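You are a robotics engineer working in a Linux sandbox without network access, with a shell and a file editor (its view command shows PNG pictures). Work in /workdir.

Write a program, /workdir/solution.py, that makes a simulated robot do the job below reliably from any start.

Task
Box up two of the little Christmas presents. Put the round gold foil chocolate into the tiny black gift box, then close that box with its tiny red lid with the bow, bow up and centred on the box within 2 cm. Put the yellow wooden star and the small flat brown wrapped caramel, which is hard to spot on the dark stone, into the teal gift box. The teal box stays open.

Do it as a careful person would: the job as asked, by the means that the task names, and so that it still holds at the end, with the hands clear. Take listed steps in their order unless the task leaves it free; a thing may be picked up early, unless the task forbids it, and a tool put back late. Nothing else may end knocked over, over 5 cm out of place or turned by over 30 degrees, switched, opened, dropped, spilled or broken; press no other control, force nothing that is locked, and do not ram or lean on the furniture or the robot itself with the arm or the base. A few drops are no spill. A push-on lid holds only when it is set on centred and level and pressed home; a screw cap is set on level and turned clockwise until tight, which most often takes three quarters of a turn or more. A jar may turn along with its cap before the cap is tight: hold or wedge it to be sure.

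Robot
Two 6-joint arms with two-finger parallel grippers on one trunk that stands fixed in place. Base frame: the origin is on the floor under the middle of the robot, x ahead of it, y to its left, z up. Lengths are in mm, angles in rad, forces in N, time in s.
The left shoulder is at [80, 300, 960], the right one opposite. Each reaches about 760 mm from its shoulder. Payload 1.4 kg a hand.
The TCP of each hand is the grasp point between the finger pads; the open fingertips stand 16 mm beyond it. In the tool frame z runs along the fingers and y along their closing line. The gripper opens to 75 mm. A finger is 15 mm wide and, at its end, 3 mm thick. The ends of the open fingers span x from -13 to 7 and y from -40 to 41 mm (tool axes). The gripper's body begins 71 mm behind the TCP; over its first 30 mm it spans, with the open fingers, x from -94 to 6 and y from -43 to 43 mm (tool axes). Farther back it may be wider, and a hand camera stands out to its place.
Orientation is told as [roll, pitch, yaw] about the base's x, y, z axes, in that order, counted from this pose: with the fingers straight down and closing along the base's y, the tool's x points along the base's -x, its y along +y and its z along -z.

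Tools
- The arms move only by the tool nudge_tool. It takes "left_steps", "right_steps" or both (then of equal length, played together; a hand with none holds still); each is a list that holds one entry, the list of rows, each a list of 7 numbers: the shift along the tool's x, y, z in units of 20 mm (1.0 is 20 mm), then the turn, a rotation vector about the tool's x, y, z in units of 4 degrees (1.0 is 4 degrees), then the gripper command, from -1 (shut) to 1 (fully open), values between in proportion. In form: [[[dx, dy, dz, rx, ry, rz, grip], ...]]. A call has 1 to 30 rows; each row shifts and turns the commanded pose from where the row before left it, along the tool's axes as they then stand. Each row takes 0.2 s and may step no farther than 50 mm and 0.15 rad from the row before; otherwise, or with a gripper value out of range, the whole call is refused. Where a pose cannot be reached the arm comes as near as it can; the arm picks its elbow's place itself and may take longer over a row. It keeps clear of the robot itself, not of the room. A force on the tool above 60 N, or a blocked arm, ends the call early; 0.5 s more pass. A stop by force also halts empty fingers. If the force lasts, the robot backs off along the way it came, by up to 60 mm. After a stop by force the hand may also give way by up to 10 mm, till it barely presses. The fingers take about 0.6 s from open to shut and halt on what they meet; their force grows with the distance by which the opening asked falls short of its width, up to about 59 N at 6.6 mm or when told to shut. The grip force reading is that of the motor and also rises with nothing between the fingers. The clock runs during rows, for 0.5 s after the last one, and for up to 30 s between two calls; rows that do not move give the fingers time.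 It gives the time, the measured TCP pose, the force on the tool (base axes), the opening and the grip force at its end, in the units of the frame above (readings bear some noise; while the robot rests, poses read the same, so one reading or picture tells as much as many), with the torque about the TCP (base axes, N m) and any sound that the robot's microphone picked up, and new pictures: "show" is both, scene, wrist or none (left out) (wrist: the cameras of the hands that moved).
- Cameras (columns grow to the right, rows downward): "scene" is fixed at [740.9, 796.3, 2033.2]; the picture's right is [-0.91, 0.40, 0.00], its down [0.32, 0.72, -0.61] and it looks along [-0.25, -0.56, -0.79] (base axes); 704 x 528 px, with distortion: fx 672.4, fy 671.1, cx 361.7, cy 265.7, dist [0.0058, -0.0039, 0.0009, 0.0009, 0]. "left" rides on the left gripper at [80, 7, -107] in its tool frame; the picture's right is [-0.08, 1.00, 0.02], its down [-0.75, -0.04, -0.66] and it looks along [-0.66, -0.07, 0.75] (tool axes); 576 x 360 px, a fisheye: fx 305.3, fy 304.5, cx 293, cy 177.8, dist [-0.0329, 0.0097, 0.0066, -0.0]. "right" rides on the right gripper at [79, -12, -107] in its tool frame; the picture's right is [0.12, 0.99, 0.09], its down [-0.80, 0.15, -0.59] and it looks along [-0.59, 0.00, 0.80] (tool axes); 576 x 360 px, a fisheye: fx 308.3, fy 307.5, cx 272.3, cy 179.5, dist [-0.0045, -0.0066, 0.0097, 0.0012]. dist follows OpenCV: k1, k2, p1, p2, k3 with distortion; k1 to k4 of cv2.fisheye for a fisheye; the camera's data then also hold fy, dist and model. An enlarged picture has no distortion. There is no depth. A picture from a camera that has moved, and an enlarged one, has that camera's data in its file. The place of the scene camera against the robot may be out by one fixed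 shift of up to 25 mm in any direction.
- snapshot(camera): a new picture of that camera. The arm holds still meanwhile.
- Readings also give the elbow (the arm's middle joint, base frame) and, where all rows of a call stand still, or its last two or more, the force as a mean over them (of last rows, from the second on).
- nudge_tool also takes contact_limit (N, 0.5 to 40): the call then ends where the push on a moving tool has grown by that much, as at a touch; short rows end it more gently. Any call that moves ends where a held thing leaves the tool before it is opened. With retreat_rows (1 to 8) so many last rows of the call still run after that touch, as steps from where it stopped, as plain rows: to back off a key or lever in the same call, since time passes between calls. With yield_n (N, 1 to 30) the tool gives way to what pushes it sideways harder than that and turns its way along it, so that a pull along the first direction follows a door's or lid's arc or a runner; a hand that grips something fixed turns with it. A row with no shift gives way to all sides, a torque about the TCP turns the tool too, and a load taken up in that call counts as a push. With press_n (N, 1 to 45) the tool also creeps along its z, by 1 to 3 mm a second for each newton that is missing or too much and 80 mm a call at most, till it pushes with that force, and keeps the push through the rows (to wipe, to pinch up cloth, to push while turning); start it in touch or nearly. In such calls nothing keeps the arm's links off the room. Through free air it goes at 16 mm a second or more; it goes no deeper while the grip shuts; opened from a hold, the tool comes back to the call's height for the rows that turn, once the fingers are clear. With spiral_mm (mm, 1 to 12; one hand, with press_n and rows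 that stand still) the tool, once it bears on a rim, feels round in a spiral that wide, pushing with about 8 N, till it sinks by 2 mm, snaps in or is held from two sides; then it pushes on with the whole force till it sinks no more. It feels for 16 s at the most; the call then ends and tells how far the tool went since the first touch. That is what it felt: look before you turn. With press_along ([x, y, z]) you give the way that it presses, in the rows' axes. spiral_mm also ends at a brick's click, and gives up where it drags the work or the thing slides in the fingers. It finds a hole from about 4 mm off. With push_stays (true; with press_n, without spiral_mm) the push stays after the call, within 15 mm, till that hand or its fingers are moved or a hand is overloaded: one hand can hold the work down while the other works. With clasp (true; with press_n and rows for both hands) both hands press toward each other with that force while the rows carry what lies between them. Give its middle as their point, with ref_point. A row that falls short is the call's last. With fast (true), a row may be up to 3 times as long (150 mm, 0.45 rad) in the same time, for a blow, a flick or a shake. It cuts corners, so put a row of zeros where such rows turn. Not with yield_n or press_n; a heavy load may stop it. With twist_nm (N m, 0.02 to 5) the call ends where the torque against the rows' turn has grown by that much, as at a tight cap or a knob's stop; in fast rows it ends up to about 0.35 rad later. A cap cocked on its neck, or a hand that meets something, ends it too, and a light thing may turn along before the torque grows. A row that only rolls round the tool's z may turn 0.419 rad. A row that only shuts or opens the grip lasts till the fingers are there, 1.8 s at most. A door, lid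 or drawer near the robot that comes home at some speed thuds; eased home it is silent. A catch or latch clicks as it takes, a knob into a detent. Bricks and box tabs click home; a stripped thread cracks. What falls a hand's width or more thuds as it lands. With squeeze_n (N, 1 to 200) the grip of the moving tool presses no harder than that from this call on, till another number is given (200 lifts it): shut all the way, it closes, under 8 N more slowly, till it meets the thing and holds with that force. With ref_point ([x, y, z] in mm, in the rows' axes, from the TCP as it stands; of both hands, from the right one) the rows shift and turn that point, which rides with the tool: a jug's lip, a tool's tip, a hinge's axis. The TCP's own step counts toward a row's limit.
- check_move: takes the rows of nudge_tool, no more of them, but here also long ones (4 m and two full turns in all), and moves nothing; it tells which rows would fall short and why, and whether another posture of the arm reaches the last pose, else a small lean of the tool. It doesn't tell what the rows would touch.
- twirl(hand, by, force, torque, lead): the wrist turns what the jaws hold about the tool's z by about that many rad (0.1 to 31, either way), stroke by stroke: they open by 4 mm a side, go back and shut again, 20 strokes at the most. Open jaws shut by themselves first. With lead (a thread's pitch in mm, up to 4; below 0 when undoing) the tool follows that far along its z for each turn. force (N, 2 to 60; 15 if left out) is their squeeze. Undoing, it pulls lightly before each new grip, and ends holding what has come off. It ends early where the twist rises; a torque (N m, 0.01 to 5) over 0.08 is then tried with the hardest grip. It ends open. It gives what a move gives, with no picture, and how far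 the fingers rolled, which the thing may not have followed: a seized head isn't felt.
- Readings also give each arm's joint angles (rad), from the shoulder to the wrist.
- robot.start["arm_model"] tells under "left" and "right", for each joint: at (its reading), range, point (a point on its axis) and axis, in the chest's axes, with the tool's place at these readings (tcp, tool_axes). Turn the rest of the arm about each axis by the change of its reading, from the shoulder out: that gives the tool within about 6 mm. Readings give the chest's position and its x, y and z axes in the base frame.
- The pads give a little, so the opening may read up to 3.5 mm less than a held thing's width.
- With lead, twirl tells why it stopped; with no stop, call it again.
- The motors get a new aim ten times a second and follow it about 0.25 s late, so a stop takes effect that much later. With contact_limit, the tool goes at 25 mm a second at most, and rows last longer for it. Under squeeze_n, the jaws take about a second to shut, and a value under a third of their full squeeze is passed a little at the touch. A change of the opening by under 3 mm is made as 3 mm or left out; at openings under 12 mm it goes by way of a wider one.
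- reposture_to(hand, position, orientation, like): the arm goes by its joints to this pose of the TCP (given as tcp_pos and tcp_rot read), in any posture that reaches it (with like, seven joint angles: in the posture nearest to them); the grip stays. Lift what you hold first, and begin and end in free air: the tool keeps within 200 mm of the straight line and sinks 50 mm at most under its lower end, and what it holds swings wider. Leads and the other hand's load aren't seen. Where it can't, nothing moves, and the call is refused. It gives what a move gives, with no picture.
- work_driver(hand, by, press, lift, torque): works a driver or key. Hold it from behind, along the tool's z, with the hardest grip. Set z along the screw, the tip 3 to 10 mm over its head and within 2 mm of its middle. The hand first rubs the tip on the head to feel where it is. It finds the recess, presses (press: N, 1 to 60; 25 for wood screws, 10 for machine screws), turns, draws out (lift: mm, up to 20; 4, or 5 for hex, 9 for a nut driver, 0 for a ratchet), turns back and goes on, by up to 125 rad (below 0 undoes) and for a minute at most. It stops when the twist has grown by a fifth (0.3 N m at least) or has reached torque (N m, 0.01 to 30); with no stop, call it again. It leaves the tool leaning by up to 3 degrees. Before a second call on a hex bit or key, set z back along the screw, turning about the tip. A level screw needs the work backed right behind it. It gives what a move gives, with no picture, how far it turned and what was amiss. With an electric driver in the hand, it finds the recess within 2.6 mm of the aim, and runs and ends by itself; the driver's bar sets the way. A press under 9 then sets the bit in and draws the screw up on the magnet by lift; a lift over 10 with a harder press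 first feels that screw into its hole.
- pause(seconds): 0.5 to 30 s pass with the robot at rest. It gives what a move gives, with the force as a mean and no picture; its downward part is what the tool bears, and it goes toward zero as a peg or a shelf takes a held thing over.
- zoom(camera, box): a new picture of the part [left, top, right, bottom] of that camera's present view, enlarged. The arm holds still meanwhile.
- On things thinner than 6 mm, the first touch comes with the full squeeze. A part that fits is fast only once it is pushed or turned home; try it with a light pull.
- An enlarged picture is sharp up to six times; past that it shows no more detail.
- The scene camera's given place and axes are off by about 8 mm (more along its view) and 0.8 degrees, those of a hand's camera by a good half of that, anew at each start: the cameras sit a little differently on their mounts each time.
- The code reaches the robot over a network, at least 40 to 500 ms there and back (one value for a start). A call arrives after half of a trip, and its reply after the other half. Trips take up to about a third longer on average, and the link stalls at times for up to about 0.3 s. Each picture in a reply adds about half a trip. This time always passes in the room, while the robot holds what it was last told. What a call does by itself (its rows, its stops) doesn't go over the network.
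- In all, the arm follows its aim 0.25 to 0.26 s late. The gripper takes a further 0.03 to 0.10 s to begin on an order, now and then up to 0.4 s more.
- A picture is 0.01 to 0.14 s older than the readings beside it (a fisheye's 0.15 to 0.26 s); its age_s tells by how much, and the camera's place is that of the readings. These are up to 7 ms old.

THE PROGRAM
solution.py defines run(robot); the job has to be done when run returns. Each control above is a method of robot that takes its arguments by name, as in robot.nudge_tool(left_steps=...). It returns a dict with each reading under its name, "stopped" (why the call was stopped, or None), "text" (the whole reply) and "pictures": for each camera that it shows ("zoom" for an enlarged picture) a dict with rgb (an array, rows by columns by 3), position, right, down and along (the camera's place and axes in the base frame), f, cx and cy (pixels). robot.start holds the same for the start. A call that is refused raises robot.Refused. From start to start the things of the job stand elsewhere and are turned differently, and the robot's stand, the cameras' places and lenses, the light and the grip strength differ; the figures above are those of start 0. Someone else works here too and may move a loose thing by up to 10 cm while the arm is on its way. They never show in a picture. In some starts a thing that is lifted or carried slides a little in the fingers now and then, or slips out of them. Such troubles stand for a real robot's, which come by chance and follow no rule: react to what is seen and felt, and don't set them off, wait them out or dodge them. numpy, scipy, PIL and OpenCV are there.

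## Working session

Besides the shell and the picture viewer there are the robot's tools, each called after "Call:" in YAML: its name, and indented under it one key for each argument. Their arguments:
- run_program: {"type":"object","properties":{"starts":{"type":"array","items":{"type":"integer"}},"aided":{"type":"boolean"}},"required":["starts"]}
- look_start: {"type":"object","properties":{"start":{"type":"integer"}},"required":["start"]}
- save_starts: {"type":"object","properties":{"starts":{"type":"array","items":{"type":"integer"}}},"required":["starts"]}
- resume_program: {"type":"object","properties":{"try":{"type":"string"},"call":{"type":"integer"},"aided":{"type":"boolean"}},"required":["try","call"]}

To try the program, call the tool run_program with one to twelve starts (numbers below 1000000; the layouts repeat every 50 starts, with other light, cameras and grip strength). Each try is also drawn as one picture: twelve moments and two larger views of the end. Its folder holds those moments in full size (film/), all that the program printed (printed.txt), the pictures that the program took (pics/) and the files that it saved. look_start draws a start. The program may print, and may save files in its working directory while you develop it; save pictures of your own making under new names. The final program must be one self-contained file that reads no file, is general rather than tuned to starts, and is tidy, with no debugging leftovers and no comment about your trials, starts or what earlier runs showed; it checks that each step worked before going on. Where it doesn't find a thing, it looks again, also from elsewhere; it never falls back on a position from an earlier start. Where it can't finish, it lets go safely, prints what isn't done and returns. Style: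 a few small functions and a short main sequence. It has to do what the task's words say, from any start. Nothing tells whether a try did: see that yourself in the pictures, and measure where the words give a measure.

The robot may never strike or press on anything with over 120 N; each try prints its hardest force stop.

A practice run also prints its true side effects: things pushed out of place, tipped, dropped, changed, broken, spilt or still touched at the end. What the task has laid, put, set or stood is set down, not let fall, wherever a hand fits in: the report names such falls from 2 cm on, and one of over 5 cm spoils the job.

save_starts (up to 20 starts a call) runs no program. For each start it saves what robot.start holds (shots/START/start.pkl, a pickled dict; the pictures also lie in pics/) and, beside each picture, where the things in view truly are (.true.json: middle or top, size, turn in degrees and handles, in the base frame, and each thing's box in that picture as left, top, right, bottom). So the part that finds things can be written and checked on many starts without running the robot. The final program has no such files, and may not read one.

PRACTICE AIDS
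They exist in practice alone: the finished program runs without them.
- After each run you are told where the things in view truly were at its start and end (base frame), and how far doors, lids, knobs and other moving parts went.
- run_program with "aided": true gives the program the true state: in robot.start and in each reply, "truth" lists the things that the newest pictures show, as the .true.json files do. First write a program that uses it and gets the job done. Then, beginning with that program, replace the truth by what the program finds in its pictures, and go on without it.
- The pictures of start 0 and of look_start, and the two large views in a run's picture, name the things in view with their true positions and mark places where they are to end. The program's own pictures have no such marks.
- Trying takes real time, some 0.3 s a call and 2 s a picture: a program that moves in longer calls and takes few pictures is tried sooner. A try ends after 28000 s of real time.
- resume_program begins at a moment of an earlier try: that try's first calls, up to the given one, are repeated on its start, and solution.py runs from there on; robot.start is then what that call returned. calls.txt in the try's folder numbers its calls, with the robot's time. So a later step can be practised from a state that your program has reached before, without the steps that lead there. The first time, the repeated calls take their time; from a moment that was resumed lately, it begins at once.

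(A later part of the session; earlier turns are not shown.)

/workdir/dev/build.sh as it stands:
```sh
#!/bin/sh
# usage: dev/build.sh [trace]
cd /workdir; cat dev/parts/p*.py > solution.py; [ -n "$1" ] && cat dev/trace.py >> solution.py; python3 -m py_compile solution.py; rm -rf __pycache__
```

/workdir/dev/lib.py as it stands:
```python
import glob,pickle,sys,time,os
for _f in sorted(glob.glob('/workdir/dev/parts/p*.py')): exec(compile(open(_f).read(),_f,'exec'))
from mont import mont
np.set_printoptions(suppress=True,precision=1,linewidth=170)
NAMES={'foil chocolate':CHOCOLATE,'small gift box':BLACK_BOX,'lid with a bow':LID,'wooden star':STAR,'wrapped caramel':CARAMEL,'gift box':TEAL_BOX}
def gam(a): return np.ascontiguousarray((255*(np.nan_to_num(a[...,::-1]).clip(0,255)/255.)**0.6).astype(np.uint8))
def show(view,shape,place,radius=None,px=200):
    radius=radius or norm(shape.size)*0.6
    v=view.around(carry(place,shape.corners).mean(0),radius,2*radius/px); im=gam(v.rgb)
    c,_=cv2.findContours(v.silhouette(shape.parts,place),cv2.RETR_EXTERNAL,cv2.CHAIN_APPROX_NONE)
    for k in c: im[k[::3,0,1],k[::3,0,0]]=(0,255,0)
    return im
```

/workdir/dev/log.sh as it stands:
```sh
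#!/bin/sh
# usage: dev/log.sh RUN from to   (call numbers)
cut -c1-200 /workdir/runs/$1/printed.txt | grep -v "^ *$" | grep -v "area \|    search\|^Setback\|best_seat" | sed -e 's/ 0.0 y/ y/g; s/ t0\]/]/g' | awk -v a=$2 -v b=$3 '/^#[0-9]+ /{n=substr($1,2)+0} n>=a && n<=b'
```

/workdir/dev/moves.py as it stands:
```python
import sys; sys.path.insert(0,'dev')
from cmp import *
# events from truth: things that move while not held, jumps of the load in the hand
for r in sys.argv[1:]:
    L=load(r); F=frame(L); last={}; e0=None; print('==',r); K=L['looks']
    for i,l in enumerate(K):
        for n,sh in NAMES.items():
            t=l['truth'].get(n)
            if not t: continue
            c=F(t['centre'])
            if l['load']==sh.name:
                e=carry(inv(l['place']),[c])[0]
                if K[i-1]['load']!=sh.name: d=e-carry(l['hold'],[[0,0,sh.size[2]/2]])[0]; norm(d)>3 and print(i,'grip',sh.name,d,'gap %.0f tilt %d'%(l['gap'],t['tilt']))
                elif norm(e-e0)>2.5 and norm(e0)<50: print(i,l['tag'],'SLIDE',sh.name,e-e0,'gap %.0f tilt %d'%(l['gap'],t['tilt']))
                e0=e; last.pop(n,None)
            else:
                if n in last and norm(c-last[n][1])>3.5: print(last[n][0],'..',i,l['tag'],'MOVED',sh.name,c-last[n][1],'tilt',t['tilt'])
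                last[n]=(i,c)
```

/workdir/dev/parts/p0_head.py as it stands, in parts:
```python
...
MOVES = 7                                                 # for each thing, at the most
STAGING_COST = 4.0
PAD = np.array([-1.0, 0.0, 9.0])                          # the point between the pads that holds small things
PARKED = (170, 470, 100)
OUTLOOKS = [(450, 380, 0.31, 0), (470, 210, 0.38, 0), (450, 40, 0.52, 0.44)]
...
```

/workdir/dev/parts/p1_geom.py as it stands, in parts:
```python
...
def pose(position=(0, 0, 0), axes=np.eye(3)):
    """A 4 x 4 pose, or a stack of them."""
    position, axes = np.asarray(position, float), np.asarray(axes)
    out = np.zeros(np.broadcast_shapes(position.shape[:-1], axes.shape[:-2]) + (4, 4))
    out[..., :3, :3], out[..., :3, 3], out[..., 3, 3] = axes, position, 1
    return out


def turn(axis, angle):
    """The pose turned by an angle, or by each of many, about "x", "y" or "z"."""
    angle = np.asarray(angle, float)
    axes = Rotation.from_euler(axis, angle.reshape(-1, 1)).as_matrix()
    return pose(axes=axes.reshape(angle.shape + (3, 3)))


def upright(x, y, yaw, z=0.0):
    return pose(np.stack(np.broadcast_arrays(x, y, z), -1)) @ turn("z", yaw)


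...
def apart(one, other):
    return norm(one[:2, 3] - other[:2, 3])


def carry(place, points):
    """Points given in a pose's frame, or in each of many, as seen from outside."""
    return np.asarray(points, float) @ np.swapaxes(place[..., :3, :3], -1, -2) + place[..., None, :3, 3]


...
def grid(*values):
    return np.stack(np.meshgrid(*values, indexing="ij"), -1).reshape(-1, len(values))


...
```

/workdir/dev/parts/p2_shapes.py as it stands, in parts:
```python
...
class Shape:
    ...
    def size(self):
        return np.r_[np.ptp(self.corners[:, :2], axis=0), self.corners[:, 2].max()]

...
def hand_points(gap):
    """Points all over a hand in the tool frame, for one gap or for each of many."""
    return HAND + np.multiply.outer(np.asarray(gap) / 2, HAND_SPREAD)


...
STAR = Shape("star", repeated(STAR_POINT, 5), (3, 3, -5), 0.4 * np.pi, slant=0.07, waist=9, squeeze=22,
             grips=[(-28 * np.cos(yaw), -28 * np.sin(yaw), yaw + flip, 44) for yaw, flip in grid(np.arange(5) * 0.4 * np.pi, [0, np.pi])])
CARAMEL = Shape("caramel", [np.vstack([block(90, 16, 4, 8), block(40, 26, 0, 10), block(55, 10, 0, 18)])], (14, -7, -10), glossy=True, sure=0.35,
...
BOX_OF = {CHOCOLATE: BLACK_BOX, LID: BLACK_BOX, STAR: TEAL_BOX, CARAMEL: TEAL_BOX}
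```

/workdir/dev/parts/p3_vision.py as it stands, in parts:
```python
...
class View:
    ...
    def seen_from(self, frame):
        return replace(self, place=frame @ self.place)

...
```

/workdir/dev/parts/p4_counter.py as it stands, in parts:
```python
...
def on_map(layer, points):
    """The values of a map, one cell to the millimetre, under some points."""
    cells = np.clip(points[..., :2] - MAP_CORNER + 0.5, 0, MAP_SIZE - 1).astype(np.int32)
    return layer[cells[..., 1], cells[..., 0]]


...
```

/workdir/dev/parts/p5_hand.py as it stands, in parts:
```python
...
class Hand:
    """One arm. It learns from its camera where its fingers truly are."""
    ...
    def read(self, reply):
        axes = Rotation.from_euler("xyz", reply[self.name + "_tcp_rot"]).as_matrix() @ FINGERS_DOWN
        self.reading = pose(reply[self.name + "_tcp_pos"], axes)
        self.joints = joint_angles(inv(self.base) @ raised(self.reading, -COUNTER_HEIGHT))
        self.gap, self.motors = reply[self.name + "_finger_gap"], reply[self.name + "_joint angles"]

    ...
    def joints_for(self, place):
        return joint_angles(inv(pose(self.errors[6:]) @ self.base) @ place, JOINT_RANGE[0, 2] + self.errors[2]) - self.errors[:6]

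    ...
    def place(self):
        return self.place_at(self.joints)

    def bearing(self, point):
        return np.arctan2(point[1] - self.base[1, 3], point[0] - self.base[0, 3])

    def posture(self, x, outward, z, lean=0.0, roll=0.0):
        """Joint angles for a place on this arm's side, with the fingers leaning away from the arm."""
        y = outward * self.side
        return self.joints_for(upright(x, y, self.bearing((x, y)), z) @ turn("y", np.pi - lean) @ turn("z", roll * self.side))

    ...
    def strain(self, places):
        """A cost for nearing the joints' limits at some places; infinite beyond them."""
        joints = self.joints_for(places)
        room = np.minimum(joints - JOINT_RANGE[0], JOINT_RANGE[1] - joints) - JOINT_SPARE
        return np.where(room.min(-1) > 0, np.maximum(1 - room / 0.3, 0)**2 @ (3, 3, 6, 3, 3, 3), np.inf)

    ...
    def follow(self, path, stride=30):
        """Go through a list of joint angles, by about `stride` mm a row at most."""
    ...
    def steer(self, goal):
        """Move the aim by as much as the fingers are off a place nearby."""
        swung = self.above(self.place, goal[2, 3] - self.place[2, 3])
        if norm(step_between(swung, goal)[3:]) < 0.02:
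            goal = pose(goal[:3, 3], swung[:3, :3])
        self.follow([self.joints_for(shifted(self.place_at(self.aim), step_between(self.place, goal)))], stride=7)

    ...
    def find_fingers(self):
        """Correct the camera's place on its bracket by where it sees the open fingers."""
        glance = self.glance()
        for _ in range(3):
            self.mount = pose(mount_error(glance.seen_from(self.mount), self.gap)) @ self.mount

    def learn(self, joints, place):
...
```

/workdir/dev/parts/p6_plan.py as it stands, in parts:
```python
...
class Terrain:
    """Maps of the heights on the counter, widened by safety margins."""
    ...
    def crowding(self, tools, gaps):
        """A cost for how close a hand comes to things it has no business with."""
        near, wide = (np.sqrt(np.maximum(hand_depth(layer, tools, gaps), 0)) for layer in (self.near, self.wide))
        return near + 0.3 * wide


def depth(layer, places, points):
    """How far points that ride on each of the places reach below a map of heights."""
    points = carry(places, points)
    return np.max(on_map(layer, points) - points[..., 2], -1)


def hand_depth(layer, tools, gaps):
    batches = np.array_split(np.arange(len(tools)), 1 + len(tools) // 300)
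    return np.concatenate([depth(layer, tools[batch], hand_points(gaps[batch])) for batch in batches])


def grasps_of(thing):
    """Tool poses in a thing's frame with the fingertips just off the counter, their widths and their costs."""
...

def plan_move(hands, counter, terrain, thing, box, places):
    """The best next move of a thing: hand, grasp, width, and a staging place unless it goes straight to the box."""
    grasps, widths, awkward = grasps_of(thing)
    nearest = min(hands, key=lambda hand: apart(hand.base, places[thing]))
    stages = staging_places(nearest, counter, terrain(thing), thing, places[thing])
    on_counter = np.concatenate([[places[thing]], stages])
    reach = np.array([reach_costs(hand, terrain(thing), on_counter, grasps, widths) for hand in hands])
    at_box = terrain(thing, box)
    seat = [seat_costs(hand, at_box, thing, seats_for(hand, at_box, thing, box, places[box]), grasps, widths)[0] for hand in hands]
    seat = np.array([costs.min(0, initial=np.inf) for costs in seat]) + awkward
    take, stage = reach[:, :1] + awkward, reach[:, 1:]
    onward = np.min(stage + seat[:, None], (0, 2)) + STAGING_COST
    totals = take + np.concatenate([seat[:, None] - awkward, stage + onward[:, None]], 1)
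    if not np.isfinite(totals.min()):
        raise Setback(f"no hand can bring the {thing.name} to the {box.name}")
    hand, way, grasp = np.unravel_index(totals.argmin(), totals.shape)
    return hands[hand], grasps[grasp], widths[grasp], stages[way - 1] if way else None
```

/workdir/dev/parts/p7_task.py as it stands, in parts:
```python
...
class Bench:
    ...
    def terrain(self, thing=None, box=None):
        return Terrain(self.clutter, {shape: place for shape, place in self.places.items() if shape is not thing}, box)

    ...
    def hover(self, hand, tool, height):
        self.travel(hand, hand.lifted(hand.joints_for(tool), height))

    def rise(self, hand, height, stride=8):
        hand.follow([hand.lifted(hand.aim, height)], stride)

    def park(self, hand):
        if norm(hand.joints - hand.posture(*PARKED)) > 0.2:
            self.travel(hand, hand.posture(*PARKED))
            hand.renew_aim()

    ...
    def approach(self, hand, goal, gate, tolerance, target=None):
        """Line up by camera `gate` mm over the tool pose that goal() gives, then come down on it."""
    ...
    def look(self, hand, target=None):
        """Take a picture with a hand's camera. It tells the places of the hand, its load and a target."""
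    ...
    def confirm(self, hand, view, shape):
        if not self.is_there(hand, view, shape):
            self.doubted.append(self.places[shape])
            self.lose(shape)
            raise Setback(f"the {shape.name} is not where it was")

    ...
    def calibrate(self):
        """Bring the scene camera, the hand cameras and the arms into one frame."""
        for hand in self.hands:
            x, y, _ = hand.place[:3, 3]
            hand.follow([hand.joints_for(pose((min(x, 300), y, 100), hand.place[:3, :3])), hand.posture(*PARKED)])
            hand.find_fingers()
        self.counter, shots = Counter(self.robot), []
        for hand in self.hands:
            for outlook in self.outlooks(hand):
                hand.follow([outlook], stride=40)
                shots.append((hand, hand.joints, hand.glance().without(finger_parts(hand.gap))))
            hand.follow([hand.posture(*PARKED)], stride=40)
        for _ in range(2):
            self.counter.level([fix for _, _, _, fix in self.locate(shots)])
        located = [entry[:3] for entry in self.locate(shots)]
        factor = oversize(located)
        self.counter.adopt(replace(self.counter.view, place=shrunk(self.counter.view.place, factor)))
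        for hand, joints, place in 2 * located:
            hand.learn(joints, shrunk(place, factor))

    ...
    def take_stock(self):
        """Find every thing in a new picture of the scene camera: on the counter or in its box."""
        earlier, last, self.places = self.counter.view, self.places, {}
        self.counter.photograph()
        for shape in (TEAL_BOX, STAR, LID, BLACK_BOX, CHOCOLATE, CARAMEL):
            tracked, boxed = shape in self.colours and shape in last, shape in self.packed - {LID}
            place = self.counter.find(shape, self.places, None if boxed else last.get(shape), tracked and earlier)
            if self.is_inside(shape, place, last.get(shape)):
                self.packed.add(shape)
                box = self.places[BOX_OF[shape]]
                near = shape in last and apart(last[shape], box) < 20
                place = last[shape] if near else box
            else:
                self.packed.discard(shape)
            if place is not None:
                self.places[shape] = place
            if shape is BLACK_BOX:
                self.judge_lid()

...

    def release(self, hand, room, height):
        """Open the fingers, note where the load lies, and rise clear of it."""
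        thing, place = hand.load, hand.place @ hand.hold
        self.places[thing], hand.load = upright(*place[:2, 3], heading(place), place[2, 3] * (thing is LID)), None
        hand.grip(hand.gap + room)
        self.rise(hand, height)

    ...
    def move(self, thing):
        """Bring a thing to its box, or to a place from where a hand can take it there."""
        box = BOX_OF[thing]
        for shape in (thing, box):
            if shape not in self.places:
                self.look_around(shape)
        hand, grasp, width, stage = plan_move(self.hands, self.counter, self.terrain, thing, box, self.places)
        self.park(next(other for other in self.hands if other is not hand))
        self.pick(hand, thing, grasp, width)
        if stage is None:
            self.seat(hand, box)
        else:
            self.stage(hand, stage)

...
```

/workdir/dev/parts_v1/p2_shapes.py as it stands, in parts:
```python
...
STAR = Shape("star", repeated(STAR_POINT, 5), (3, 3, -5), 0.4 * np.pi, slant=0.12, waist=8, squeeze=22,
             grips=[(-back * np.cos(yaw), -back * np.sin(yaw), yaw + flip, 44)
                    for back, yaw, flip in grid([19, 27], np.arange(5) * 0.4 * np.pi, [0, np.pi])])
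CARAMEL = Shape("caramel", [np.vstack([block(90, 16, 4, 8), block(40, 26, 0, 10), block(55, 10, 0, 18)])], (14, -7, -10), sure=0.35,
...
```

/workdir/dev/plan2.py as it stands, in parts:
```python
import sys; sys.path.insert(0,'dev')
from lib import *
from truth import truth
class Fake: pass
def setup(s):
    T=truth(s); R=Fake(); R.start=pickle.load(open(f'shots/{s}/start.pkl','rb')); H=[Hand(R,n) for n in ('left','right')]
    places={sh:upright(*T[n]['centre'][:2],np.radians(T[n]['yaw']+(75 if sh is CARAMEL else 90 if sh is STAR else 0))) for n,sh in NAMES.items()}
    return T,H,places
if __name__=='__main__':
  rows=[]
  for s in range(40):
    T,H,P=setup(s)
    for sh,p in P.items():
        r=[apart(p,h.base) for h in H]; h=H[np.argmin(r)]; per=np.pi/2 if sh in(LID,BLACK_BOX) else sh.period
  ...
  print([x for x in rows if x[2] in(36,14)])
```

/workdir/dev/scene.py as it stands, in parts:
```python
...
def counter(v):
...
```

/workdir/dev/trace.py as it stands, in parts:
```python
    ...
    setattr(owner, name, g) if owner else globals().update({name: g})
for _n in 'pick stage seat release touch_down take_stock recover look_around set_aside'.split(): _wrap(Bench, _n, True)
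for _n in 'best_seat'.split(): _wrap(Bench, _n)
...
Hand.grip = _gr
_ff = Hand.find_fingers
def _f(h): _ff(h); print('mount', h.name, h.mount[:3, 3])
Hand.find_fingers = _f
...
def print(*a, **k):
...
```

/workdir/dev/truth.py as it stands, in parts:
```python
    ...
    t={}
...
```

View /workdir/view/a.png

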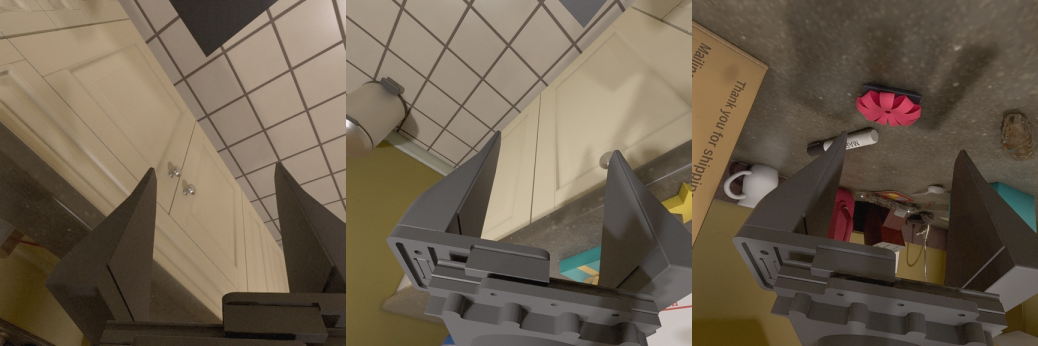

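```bash
cd /workdir && python3 - <<'E'
import sys; sys.path.insert(0,'dev'); from ed import ed
ed('p5','''        """Correct the camera's place on its bracket by where it sees the open fingers."""
        glance = self.glance()
        for _ in range(3):
            self.mount = pose(mount_error(glance.seen_from(self.mount), self.gap)) @ self.mount
''','''        """Correct the camera's place on its bracket by where it sees the open fingers against several backgrounds."""
        shifts = np.zeros((5, 3))
        for shift, roll in zip(shifts, np.linspace(-0.7, 0, 5)):
            self.follow([self.posture(*PARKED, roll=roll)])
            glance = self.glance()
            for _ in range(3):
                shift += mount_error(glance.seen_from(pose(shift)), self.gap)
        likely = shifts[norm(shifts, axis=1) < 15]
        self.mount = pose(np.median(likely, 0)) if len(likely) else pose()
''')
ed('p7','''hand.follow([hand.joints_for(pose((min(x, 300), y, 100), hand.place[:3, :3])), hand.posture(*PARKED)])''','''hand.follow([hand.joints_for(pose((min(x, 300), y, 100), hand.place[:3, :3]))])''')
s=open('dev/trace.py').read()
s=s.replace("_ff = Hand.find_fingers","""_me = mount_error; _ms = []
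def mount_error(*a): _ms.append(_me(*a)); return _ms[-1]
_ff = Hand.find_fingers""").replace("print('mount', h.name, h.mount[:3, 3])","print('mount', h.name, h.mount[:3, 3], 'off', norm(np.reshape(_ms[-15:], (5, 3, 3)).sum(1) - h.mount[:3, 3], axis=1))")
open('dev/trace.py','w').write(s)
E
dev/log.sh 029_start26 212 290; python3 dev/moves.py 029_start26;  grep -h mount runs/02[79]*/printed.txt | tr '\n' ' ' | sed 's/mount//g;s/left//g;s/right//g'
```

```text
#217 pick . left star [17.3 -12.5 19.3 y144 t41] 44
      look53 [596.5 48.1 83.9 y149 t47] reg 47 [-1.3 -0.3  1.6]
    confirm star () wrist 0.71
      look54 [600.6 46.1 51.8 y149 t44] reg 38 [-0.1 -0.6 -1.3]
      look55 [602.3 45.6 45.2 y149 t44] reg 37 [-0.1 -0.8 -0.4]
      look56 [600.5 46.8 36.8 y149 t43] reg 28 [-0.4 -0.7 -0.2]
    confirm star () wrist 0.81
#226 touch_down . left [600.6 48.8 19.3 y149 t41]
      look57 [600.9 48.8 19.7 y149 t41] reg 14 [ 0.2 -0.2  0.4]
    grip 0.0 -> gap 43.7 force 18.0 [601.1 48.2 18.2 y149 t41]
      look58 [604.8 49.6 48.4 y149 t44] reg NONE
SETBACK #235 the star is creeping out of the fingers
#235 recover .
#235 set_aside . left
#245 stage . left [582.3 59.6 y5]
SETBACK #247 the star has left the fingers
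    grip 15.0 -> gap 14.8 force 0.0 [603.5 48.7 70.8 y148 t47]
#252 take_stock .
  stock teal box[676.0 146.3 y48] star[583.8 56.4 y7] lid*[643.4 -73.9 27.0 y79] black box[644.4 -72.8 y86] chocolate*[644.4 -75.3 y11] caramel[548.6 170.8 y108]
    plan_move (left right) . . star teal box . -> (left [17.5 -12.2 19.5 y147 t41] 44 None)
#262 pick . left star [17.5 -12.2 19.5 y147 t41] 44
      look60 [603.5 48.0 82.6 y155 t47] reg 44 [ 0.9  1.8 -0.1]
    confirm star () wrist 0.69
      look61 [604.2 47.4 57.4 y155 t45] reg 41 [0.2 0.3 0.2]
      look62 [604.3 46.8 42.6 y155 t43] reg 30 [ 0.1 -0.1 -0. ]
    confirm star () wrist 0.81
#269 touch_down . left [602.7 46.7 19.5 y154 t41]
      look63 [603.1 46.6 19.9 y155 t41] reg NONE
    grip 0.0 -> gap 44.5 force 17.8 [603.5 47.0 19.6 y155 t41]
      look64 [603.4 45.5 44.5 y155 t43] reg NONE
#277 seat . left teal box
      look65 [687.1 142.2 132.3 y165 t63] reg NONE
    confirm teal box 0.818 wrist 0.33
      look66 [689.6 141.4 122.4 y165 t62] reg NONE
      look67 [692.7 140.5 112.3 y165 t61] reg NONE
    confirm teal box 0.843 wrist 0.30
#285 touch_down . left [693.4 141.0 46.4 y166 t56]
#288 release . left 5 89.6
    grip 49.5 -> gap 49.4 force 0.1 [693.3 140.5 47.8 y166 t56]
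== 029_start26
50 stage SLIDE star [ 3.3 -3.   1.3] gap 44 tilt 4
51 stage SLIDE star [-3.2  1.9 -1.3] gap 44 tilt 2
58 grip star [20.8 -7.7 19.1] gap 11 tilt 0
59 stage SLIDE star [16.5  0.6 13.8] gap 0 tilt 0
64 grip star [ 2.4 -2.8 -0.1] gap 44 tilt 2
65 seat SLIDE star [-0.1 -4.3 -0.2] gap 44 tilt 22
  [-3.2  2.2  5.8]   [-6.  -0.2  7.8]   [ 7.4 -1.6 -0.2]   [-3.9  0.6 -1.6]   [-2.1  2.7 -0.5]   [-5.2 -1.9  9.6]   [ 1.  -1.   2.5]   [-2.2  1.2  1.5]   [1.2 0.7 9.9]   [-1.5  2.   5.2]   [-0.8  2.3  3.2]   [-3.4  2.6  5.6]   [ 4.9 -0.2  1.2]   [ 0.6  2.7 -3.1]   [ 8.5  0.1 -4.7]   [ 1.9 -2.2  2.1]   [ 3.8  3.3 -3.3]   [-1.6 -0.6  1.9]   [ 5.2  6.3 -7.3]   [-0.2  2.7  2.2]   [ 2.5 -2.2  3.5]   [ 5.8 -0.  -1.8]   [-5.9  3.2  3.5]   [-4.2 -1.6  6.5]   [ 0.8 -1.2  2.4]   [-2.5  1.2  1.2]   [ 3.8  3.3 -3.3]   [-1.6 -0.6  2.2]   [ 3.  -2.   3.6]   [ 5.9  0.  -2.2]   [2.3 1.7 1.6]   [-1.5 -0.3  2.9]   [ 5.3  3.  -4.9]   [ 4.3  0.3 -3. ]   [-3.   3.8  1.5]   [-1.9  3.1 -3.7]   [-1.1  0.7  2.3]   [ 22.7   2.7 -37.8]   [ 2.9  2.9 -5. ]   [ 0.9 -4.7  0.4]   [0.7 2.1 3.6]   [-1.7  4.5 -0.9]   [3.  4.3 7.8]   [ 0.  -3.7 -5. ]   [-4.7  3.4  6. ]   [-1.5 -1.  -1.8]   [ 4.9 -1.5 -1.5]   [ 7.2 -1.5 -4.4] 
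```

```bash
cd /workdir && python3 - <<'E'
import sys; sys.path.insert(0,'dev'); from ed import ed
ed('p5','axis=1) < 15]','axis=1) < 22]')
ed('p2','''             grips=[(-28 * np.cos(yaw), -28 * np.sin(yaw), yaw + flip, 44) for yaw, flip in grid(np.arange(5) * 0.4 * np.pi, [0, np.pi])])''',
'''             grips=[(-back * np.cos(yaw), -back * np.sin(yaw), yaw + flip, 44)
                    for yaw in np.arange(5) * 0.4 * np.pi for flip, back in ((0, 28), (np.pi, 32))])''')
ed('p0','STAGING_COST = 4.0\n','STAGING_COST = 4.0\nDRAG_GAP, DRAG_LENGTH = 50.0, 45.0\n')
ed('p6','''def plan_move(''','''def plan_drag(hands, counter, terrain, thing, place):
    """For a thing too far off to grasp well: a hand, and the poses between which one fingertip draws it nearer."""
    grasps, _, awkward = grasps_of(thing)
    hand = min(hands, key=lambda hand: apart(hand.base, place))
    outward = upright(*place[:2, 3], hand.bearing(place[:3, 3]))
    inward = pose(-DRAG_LENGTH * outward[:3, 0])
    far = apart(hand.base, place) > 560 and all(np.min(one.strain(place @ grasps) + awkward) > 9 for one in hands)
    room = on_map(counter.bare, carry(outward, grid(-thing.radius - DRAG_LENGTH - np.arange(20), [0], [0]))).any()
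    if not (far and room) or depth(terrain.tight, inward @ place, thing.skin) > 1:
        return None
    beyond, lean, side = grid([5, 0, -thing.radius / 3], np.radians([55, 60, 65]), [-1, 1]).T
    tools = (outward @ upright(beyond, 0, 0, thing.size[2] - 4) @ turn("y", np.pi - lean) @ turn("z", -side * np.pi / 2)
             @ upright(0, -side * (DRAG_GAP / 2 + 3), 0, -16))
    gaps = np.full(len(tools), DRAG_GAP)
    costs = hand.strain(tools) + terrain.crowding(tools, gaps) - beyond
    costs[np.maximum(hand_depth(terrain.tight, tools, gaps), hand_depth(terrain.tight, inward @ tools, gaps)) > 0] = np.inf
    return (hand, tools[costs.argmin()], inward @ tools[costs.argmin()]) if np.isfinite(costs.min()) else None


def plan_move(''')
ed('p7','''    def release(self''','''    def drag(self, thing, hand, start, end):
        hand.opening = DRAG_GAP
        self.hover(hand, start, 60)
        self.confirm(hand, self.look(hand), thing)
        self.approach(hand, lambda: start, 10, 2.0)
        hand.steer(end)
        self.rise(hand, 40)

    def release(self''',
'''        hand, grasp, width, stage = plan_move(self.hands, self.counter, self.terrain, thing, box, self.places)
        self.park(next(other for other in self.hands if other is not hand))
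''','''        drag = plan_drag(self.hands, self.counter, self.terrain(thing), thing, self.places[thing])
        if drag:
            return self.drag(thing, *drag)
        hand, grasp, width, stage = plan_move(self.hands, self.counter, self.terrain, thing, box, self.places)
''',
'''                        self.places[shape] = place
                        return
''','''                        self.places[shape] = place
                        return self.park(hand)
''')
s=open('dev/trace.py').read().replace("'pick stage seat","'drag pick stage seat"); open('dev/trace.py','w').write(s)
E
cat > /tmp/e.py <<'E'
import sys; sys.path.insert(0,'dev')
from plan2 import *
for s in range(40):
    T,H,P=setup(s); C=Fake(); C.bare=np.ones((1320,630),np.uint8); cl=np.zeros((1320,630),np.float32)
    for th in BOX_OF:
        g,_,a=grasps_of(th); c=min(np.min(h.strain(P[th]@g)+a) for h in H)
        if c>2.5:
            d=plan_drag(H,C,Terrain(cl,{k:v for k,v in P.items() if k is not th}),th,P[th])
            print(s,th.name,round(c,1),d and (d[0].name,d[0].joints_for(d[1])*57.3,d[0].joints_for(d[2])*57.3,carry(d[1],hand_points(50))[:,2].min()))
E
python3 /tmp/e.py; dev/build.sh t
```

```text
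19 star 2.7 None
23 caramel 2.8 None
30 chocolate inf ('right', array([19.6, 58.1, 41.6, 15.4,  4.1, 88.1]), array([19.2, 46.2, 63.6,  5.3,  4.4, 87.9]), np.float64(13.862523114814664))
```

Call:
run_program:
  starts: [30,80,33,69,72,81,55,64,76,51]
  aided: true

```text
start 30: the program ran to its end; ended at 413 s after 283 calls; force stops 0; side effects: ring box lid broken; picture: runs/030_start30/film.png
truly, at the start (base frame, mm): foil chocolate middle [705.0, -12.0, 914.0], turned -68.0 degrees; small gift box middle [642.0, -321.0, 918.0], turned -41.0 degrees; lid with a bow middle [525.0, -286.0, 915.0], turned -116.0 degrees; wooden star middle [546.0, 302.0, 913.0], turned 16.0 degrees; gift box middle [719.0, 89.0, 936.0], turned -28.0 degrees; wrapped caramel middle [564.0, 142.0, 914.0], turned -82.0 degrees; front packing tape middle [777.0, -356.0, 990.0], turned -90.0 degrees; mug middle [807.0, 292.0, 954.0], turned -131.0 degrees
truly, at the end (base frame, mm): foil chocolate middle [642.0, -321.0, 918.0], turned -44.0 degrees; small gift box middle [642.0, -321.0, 918.0], turned -41.0 degrees; lid with a bow middle [644.0, -322.0, 939.0], turned 138.0 degrees; wooden star middle [725.0, 88.0, 917.0], turned 86.0 degrees; gift box middle [719.0, 89.0, 936.0], turned -28.0 degrees; wrapped caramel middle [719.0, 92.0, 934.0], turned -110.0 degrees
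truly, parts that move: top kitchen chest drawer slides from 0 (shut) to 585 (open) mm: 0 at the start, 0 to 0 on the way, 0 at the end; second kitchen chest drawer slides from 0 (shut) to 585 (open) mm: 0 at the start, 0 to 0 on the way, 0 at the end
                                                                                                                                                                                                                                                                                                                                                                                                                                                                                                                                                                                                                                                                                                                                                                                                                                                                                                                                                                                                                                                                                                                                                                                                                                                                                                                                                                                                                                                                                                                                                                                                                                                                                                                                                                                                                                                                                                                                                                                                                                                                                                                                                                                                                                    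                                                                                                                                                                                                                                                                                                                                              real 562 s cpu 74

start 80: the program ran to its end; ended at 340 s after 269 calls; force stops 0; side effects: none; picture: runs/030_start80/film.png
truly, at the start (base frame, mm): foil chocolate middle [705.0, -12.0, 914.0], turned -68.0 degrees; small gift box middle [642.0, -321.0, 918.0], turned -41.0 degrees; lid with a bow middle [525.0, -286.0, 915.0], turned -116.0 degrees; wooden star middle [546.0, 302.0, 913.0], turned 16.0 degrees; gift box middle [719.0, 89.0, 936.0], turned -28.0 degrees; wrapped caramel middle [564.0, 142.0, 914.0], turned -82.0 degrees; front packing tape middle [777.0, -356.0, 990.0], turned -90.0 degrees; mug middle [807.0, 292.0, 954.0], turned -131.0 degrees
truly, at the end (base frame, mm): foil chocolate middle [646.0, -322.0, 918.0], turned -93.0 degrees; small gift box middle [644.0, -320.0, 918.0], turned -43.0 degrees; lid with a bow middle [643.0, -319.0, 942.0], turned 138.0 degrees; wooden star middle [723.0, 92.0, 917.0], turned -61.0 degrees; gift box middle [719.0, 89.0, 936.0], turned -28.0 degrees; wrapped caramel middle [722.0, 92.0, 934.0], turned -75.0 degrees
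truly, parts that move: top kitchen chest drawer slides from 0 (shut) to 585 (open) mm: 0 at the start, 0 to 0 on the way, 0 at the end; second kitchen chest drawer slides from 0 (shut) to 585 (open) mm: 0 at the start, 0 to 0 on the way, 0 at the end
                                                                                                                                                                                                                                                                                                                                                                                                                                                                                                                                                                                                                                                                                                                                                                                                                                                                                                                                                                                                                                                                                                                                                                                                                                                                                                                                                                                                                                                                                                                                                                                                                                                                                                                                                                                                                                                                                                                                                                                                                                                                                                                                                                                                                                    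                                                                                                                                                                                                                                                                                                                                              real 468 s cpu 50

start 33: the program ran to its end; ended at 462 s after 356 calls; force stops 0; side effects: none; picture: runs/030_start33/film.png
truly, at the start (base frame, mm): foil chocolate middle [415.0, -24.0, 919.0], turned 148.0 degrees; small gift box middle [505.0, 342.0, 924.0], turned -179.0 degrees; lid with a bow middle [588.0, -179.0, 920.0], turned 122.0 degrees; wooden star middle [404.0, -465.0, 919.0], turned 6.0 degrees; gift box middle [577.0, 166.0, 942.0], turned 98.0 degrees; wrapped caramel middle [535.0, -55.0, 920.0], turned 180.0 degrees; front packing tape middle [628.0, -362.0, 996.0], turned -95.0 degrees; marker pen middle [702.0, -169.0, 919.0], turned -105.0 degrees; top kitchen chest drawer middle [664.0, -66.0, 779.0], slid to 0.0 (shut 0.0, open 585.0)
truly, at the end (base frame, mm): foil chocolate middle [505.0, 336.0, 926.0], turned -8.0 degrees; small gift box middle [502.0, 342.0, 924.0], turned 176.0 degrees; lid with a bow middle [503.0, 343.0, 947.0], turned 176.0 degrees; wooden star middle [572.0, 168.0, 923.0], turned 94.0 degrees; gift box middle [577.0, 166.0, 942.0], turned 98.0 degrees; wrapped caramel middle [575.0, 168.0, 940.0], turned 70.0 degrees; box lid middle [481.0, -684.0, 932.0], turned -92.0 degrees
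truly, parts that move: top kitchen chest drawer slides from 0 (shut) to 585 (open) mm: 0 at the start, 0 to 0 on the way, 0 at the end; second kitchen chest drawer slides from 0 (shut) to 585 (open) mm: 0 at the start, 0 to 0 on the way, 0 at the end
                                                                                                                                                                                                                                                                                                                                                                                                                                                                                                                                                                                                                                                                                                                                                                                                                                                                                                                                                                                                                                                                                                                                                                                                                                                                                                                                                                                                                                                                                                                                                                                                                                                                                                                                                                                                                                                                                                                                                                                                                                                                                                                                                                                                                                    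                                                                                                                                                                                                                                                                                                                                              real 657 s cpu 74

start 69: the program ran to its end; ended at 482 s after 340 calls; force stops 0; side effects: none; picture: runs/030_start69/film.png
truly, at the start (base frame, mm): foil chocolate middle [498.0, -40.0, 920.0], turned -50.0 degrees; small gift box middle [546.0, -321.0, 925.0], turned 10.0 degrees; lid with a bow middle [486.0, 253.0, 921.0], turned 121.0 degrees; wooden star middle [722.0, -270.0, 919.0], turned -51.0 degrees; gift box middle [696.0, 87.0, 942.0], turned -73.0 degrees; wrapped caramel middle [563.0, -42.0, 921.0], turned 144.0 degrees; front packing tape middle [775.0, -345.0, 996.0], turned -84.0 degrees; mug middle [706.0, 284.0, 960.0], turned -87.0 degrees; marker pen middle [812.0, -142.0, 920.0], turned -94.0 degrees
truly, at the end (base frame, mm): foil chocolate middle [546.0, -322.0, 924.0], turned -117.0 degrees; small gift box middle [544.0, -323.0, 925.0], turned 13.0 degrees; lid with a bow middle [545.0, -323.0, 946.0], turned 13.0 degrees; wooden star middle [694.0, 83.0, 923.0], turned 74.0 degrees; gift box middle [696.0, 87.0, 942.0], turned -73.0 degrees; wrapped caramel middle [704.0, 87.0, 941.0], turned 46.0 degrees
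truly, parts that move: top kitchen chest drawer slides from 0 (shut) to 585 (open) mm: 0 at the start, 0 to 0 on the way, 0 at the end; second kitchen chest drawer slides from 0 (shut) to 585 (open) mm: 0 at the start, 0 to 0 on the way, 0 at the end
                                                                                                                                                                                                                                                                                                                                                                                                                                                                                                                                                                                                                                                                                                                                                                                                                                                                                                                                                                                                                                                                                                                                                                                                                                                                                                                                                                                                                                                                                                                                                                                                                                                                                                                                                                                                                                                                                                                                                                                                                                                                                                                                                                                                                                    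                                                                                                                                                                                                                                                                                                                                              real 662 s cpu 73

start 72: the program ran to its end; ended at 407 s after 276 calls; force stops 0; side effects: wrapped caramel was let fall 4 cm into its place; picture: runs/030_start72/film.png
truly, at the start (base frame, mm): foil chocolate middle [562.0, -88.0, 911.0], turned -82.0 degrees; small gift box middle [506.0, -119.0, 915.0], turned 87.0 degrees; lid with a bow middle [590.0, -250.0, 912.0], turned 21.0 degrees; wooden star middle [696.0, 254.0, 910.0], turned -8.0 degrees; gift box middle [759.0, 118.0, 933.0], turned 90.0 degrees; wrapped caramel middle [603.0, 59.0, 911.0], turned 120.0 degrees; box lid middle [553.0, -626.0, 923.0], turned -61.0 degrees; front packing tape middle [748.0, -252.0, 987.0], turned -97.0 degrees
truly, at the end (base frame, mm): foil chocolate middle [507.0, -119.0, 915.0], turned -94.0 degrees; small gift box middle [506.0, -119.0, 915.0], turned 87.0 degrees; lid with a bow middle [505.0, -120.0, 939.0], turned 88.0 degrees; wooden star middle [696.0, 254.0, 910.0], turned -8.0 degrees; gift box middle [759.0, 118.0, 933.0], turned 90.0 degrees; wrapped caramel middle [760.0, 122.0, 915.0], turned 111.0 degrees; box lid middle [553.0, -626.0, 923.0], turned -61.0 degrees
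truly, parts that move: top kitchen chest drawer slides from 0 (shut) to 585 (open) mm: 0 at the start, 0 to 0 on the way, 0 at the end; second kitchen chest drawer slides from 0 (shut) to 585 (open) mm: 0 at the start, 0 to 0 on the way, 0 at the end
                                                                                                                                                                                                                                                                                                                                                                                                                                                                                                                                                                                                                                                                                                                                                                                                                                                                                                                                                                                                                                                                                                                                                                                                                                                                                                                                                                                                                                                                                                                                                                                                                                                                                                                                                                                                                                                                                                                                                                                                                                                                                                                                                                                               Not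 done: the star is no;  #149 no hand can bring the star to the teal box; #161 no hand can bring the star to the teal box; #173 no hand can bring the star to the teal box; #185 no hand can bring the star to the teal box; #197 no hand can bring the star to the teal box; #209 no hand can bring the star to the teal box; #221 no hand can bring the star to the teal box;  real 617 s cpu 85

start 81: the program ran to its end; ended at 834 s after 553 calls; force stops 0; side effects: wooden star was let fall 3 cm into its place; picture: runs/030_start81/film.png
truly, at the start (base frame, mm): foil chocolate middle [578.0, -151.0, 921.0], turned -42.0 degrees; small gift box middle [545.0, 237.0, 925.0], turned -103.0 degrees; lid with a bow middle [662.0, -354.0, 922.0], turned 67.0 degrees; wooden star middle [544.0, -368.0, 920.0], turned -113.0 degrees; gift box middle [707.0, 93.0, 943.0], turned 74.0 degrees; wrapped caramel middle [538.0, 61.0, 921.0], turned -33.0 degrees; front packing tape middle [724.0, -380.0, 997.0], turned -94.0 degrees; mug middle [766.0, 280.0, 961.0], turned -151.0 degrees; marker pen middle [795.0, -186.0, 921.0], turned -104.0 degrees; top kitchen chest drawer middle [755.0, -84.0, 780.0], slid to 0.0 (shut 0.0, open 585.0)
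truly, at the end (base frame, mm): foil chocolate middle [543.0, 237.0, 925.0], turned 6.0 degrees; small gift box middle [545.0, 237.0, 925.0], turned -103.0 degrees; lid with a bow middle [543.0, 238.0, 947.0], turned 77.0 degrees; wooden star middle [714.0, 92.0, 924.0], turned -74.0 degrees; gift box middle [707.0, 93.0, 943.0], turned 74.0 degrees; wrapped caramel middle [538.0, 61.0, 921.0], turned -33.0 degrees
truly, parts that move: top kitchen chest drawer slides from 0 (shut) to 585 (open) mm: 0 at the start, 0 to 0 on the way, 0 at the end; second kitchen chest drawer slides from 0 (shut) to 585 (open) mm: 0 at the start, 0 to 0 on the way, 0 at the end
                                                                                                                                                                                                                                                                                                                                                                                                                                                                                                                                                                                                                                                                                                                                                                                                                                                                                                                                                                                                                                                                                                                                                                                                                                                                                                                                                                                                                                                                                                                                                                                                                                                                                                                                                                                             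                                                                                                                                                                                                                                                                                                                                                                                               Not done: the caramel is;  #73 the chocolate is creeping out of the fingers; #364 the fingers do not feel the caramel; #394 the fingers do not feel the caramel; #423 the fingers do not feel the caramel; #453 the fingers do not feel the caramel; #481 the fingers do not feel the caramel; #511 the fingers do not feel the caramel; #539 the fingers do not feel the caramel;  real 1054 s cpu 118

start 55: the program ran to its end; ended at 517 s after 366 calls; force stops 0; side effects: none; picture: runs/030_start55/film.png
truly, at the start (base frame, mm): foil chocolate middle [685.0, -152.0, 921.0], turned -40.0 degrees; small gift box middle [713.0, -365.0, 926.0], turned -33.0 degrees; lid with a bow middle [507.0, 252.0, 922.0], turned -118.0 degrees; wooden star middle [559.0, -246.0, 921.0], turned 46.0 degrees; gift box middle [713.0, 144.0, 944.0], turned 4.0 degrees; wrapped caramel middle [518.0, 8.0, 922.0], turned -142.0 degrees; front packing tape middle [773.0, -361.0, 998.0], turned -85.0 degrees; marker pen middle [814.0, -159.0, 921.0], turned -95.0 degrees; top kitchen chest drawer middle [759.0, -64.0, 781.0], slid to 0.0 (shut 0.0, open 585.0)
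truly, at the end (base frame, mm): foil chocolate middle [715.0, -366.0, 925.0], turned -33.0 degrees; small gift box middle [714.0, -364.0, 926.0], turned -35.0 degrees; lid with a bow middle [714.0, -364.0, 947.0], turned 145.0 degrees; wooden star middle [715.0, 139.0, 925.0], turned 150.0 degrees; gift box middle [713.0, 144.0, 944.0], turned 3.0 degrees; wrapped caramel middle [715.0, 135.0, 942.0], turned -89.0 degrees
truly, parts that move: top kitchen chest drawer slides from 0 (shut) to 585 (open) mm: 0 at the start, 0 to 0 on the way, 0 at the end; second kitchen chest drawer slides from 0 (shut) to 585 (open) mm: 0 at the start, 0 to 0 on the way, 0 at the end
                                                                                                                                                                                                                                                                                                                                                                                                                                                                                                                                                                                                                                                                                                                                                                                                                                                                                                                                                                                                                                                                                                                                                                                                                                                                                                                                                                                                                                                                                                                                                                                                                                                                                                                                                                                      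                                                                                                                                                                                                                                                                                                                                                                                                                                                                                                                                                                                                                                                                                                                                                                                            real 708 s cpu 74

start 64: the program ran to its end; ended at 476 s after 353 calls; force stops 0; side effects: none; picture: runs/030_start64/film.png
truly, at the start (base frame, mm): foil chocolate middle [579.0, -162.0, 910.0], turned 95.0 degrees; small gift box middle [571.0, -349.0, 915.0], turned 177.0 degrees; lid with a bow middle [710.0, -285.0, 911.0], turned -79.0 degrees; wooden star middle [558.0, 305.0, 909.0], turned 95.0 degrees; gift box middle [612.0, 148.0, 932.0], turned -32.0 degrees; wrapped caramel middle [527.0, 6.0, 911.0], turned -14.0 degrees; front packing tape middle [767.0, -348.0, 986.0], turned -90.0 degrees; mug middle [792.0, 329.0, 950.0], turned -69.0 degrees; marker pen middle [825.0, -150.0, 910.0], turned -100.0 degrees
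truly, at the end (base frame, mm): foil chocolate middle [576.0, -347.0, 914.0], turned 27.0 degrees; small gift box middle [571.0, -349.0, 915.0], turned 178.0 degrees; lid with a bow middle [571.0, -348.0, 938.0], turned -2.0 degrees; wooden star middle [609.0, 151.0, 913.0], turned 66.0 degrees; gift box middle [612.0, 148.0, 932.0], turned -32.0 degrees; wrapped caramel middle [612.0, 148.0, 931.0], turned -60.0 degrees
truly, parts that move: top kitchen chest drawer slides from 0 (shut) to 585 (open) mm: 0 at the start, 0 to 0 on the way, 0 at the end; second kitchen chest drawer slides from 0 (shut) to 585 (open) mm: 0 at the start, 0 to 0 on the way, 0 at the end
                                                                                                                                                                                                                                                                                                                                                                                                                                                                                                                                                                                                                                                                                                                                                                                                                                                                                                                                                                                                                                                                                                                                                                                                                                                                                                                                                                                                                                                                                                                                                                                                                                                                                                                                                                                       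                                                                                                                                                                                                                                                                                                                                                                                                                                                                                                                                                                                                                                                                                                                                                    #250 the caramel is not where it was;  real 682 s cpu 88

start 76: the program ran to its end; ended at 814 s after 432 calls; force stops 0; side effects: present star on the floor; present star was dropped, not set down; wooden star was let fall 87 cm into its place; picture: runs/030_start76/film.png
truly, at the start (base frame, mm): foil chocolate middle [652.0, -132.0, 912.0], turned -23.0 degrees; small gift box middle [654.0, -66.0, 917.0], turned 86.0 degrees; lid with a bow middle [547.0, 390.0, 913.0], turned -30.0 degrees; wooden star middle [748.0, -356.0, 911.0], turned 127.0 degrees; gift box middle [684.0, 154.0, 934.0], turned -42.0 degrees; wrapped caramel middle [559.0, 178.0, 913.0], turned -146.0 degrees; mug middle [786.0, 406.0, 953.0], turned -163.0 degrees; box lid middle [699.0, -621.0, 924.0], turned -72.0 degrees
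truly, at the end (base frame, mm): foil chocolate middle [657.0, -66.0, 916.0], turned -29.0 degrees; small gift box middle [655.0, -66.0, 917.0], turned 86.0 degrees; lid with a bow middle [655.0, -66.0, 938.0], turned -94.0 degrees; wooden star middle [425.0, -3.0, 1.0], turned -165.0 degrees; gift box middle [684.0, 154.0, 934.0], turned -42.0 degrees; wrapped caramel middle [687.0, 154.0, 917.0], turned -70.0 degrees
truly, parts that move: top kitchen chest drawer slides from 0 (shut) to 585 (open) mm: 0 at the start, 0 to 0 on the way, 0 at the end; second kitchen chest drawer slides from 0 (shut) to 585 (open) mm: 0 at the start, 0 to 0 on the way, 0 at the end
                                                                                                                                                                                                                                                                                                                                                                                                                                                                                                                                                                                                                                                                                                                                                                                                                                                                                                                                                                                                                                                                                                                                                                                                                                                                                                                                                                                                                                                                                                                                                                                                                                                                                                                                                                                          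                                                                                                                                                                                                                                                                                                                                                                                                                                                                                                                             Not done: the star is no;  #241 the star is nowhere to be seen; #269 the star is nowhere to be seen; #297 the star is nowhere to be seen; #325 the star is nowhere to be seen; #353 the star is nowhere to be seen; #381 the star is nowhere to be seen;  real 983 s cpu 122

start 51: the program ran to its end; ended at 368 s after 265 calls; force stops 0; side effects: none; picture: runs/030_start51/film.png
truly, at the start (base frame, mm): foil chocolate middle [714.0, -298.0, 925.0], turned -177.0 degrees; small gift box middle [603.0, -65.0, 930.0], turned 114.0 degrees; lid with a bow middle [659.0, -400.0, 926.0], turned -34.0 degrees; wooden star middle [569.0, 319.0, 924.0], turned 111.0 degrees; gift box middle [696.0, 118.0, 947.0], turned 14.0 degrees; wrapped caramel middle [525.0, 126.0, 926.0], turned -39.0 degrees; front packing tape middle [793.0, -362.0, 1001.0], turned -84.0 degrees; mug middle [738.0, 307.0, 965.0], turned -148.0 degrees; marker pen middle [831.0, -159.0, 925.0], turned -94.0 degrees
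truly, at the end (base frame, mm): foil chocolate middle [603.0, -66.0, 929.0], turned -160.0 degrees; small gift box middle [604.0, -65.0, 930.0], turned 114.0 degrees; lid with a bow middle [604.0, -65.0, 951.0], turned -66.0 degrees; wooden star middle [692.0, 115.0, 928.0], turned 143.0 degrees; gift box middle [697.0, 118.0, 947.0], turned 13.0 degrees; wrapped caramel middle [700.0, 116.0, 946.0], turned -104.0 degrees
truly, parts that move: top kitchen chest drawer slides from 0 (shut) to 585 (open) mm: 0 at the start, 0 to 0 on the way, 0 at the end; second kitchen chest drawer slides from 0 (shut) to 585 (open) mm: 0 at the start, 0 to 0 on the way, 0 at the end
                                                                                                                                                                                                                                                                                                                                                                                                                                                                                                                                                                                                                                                                                                                                                                                                                                                                                                                                                                                                                                                                                                                                                                                                                                                                                                                                                                                                                                                                                                                                                                                                                                                                                                                                                                                      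                                                                                                                                                                                                                                                                                                                                                                                                                                                                                                                                                                                                                                                                                                                                                                                            real 567 s cpu 80
```

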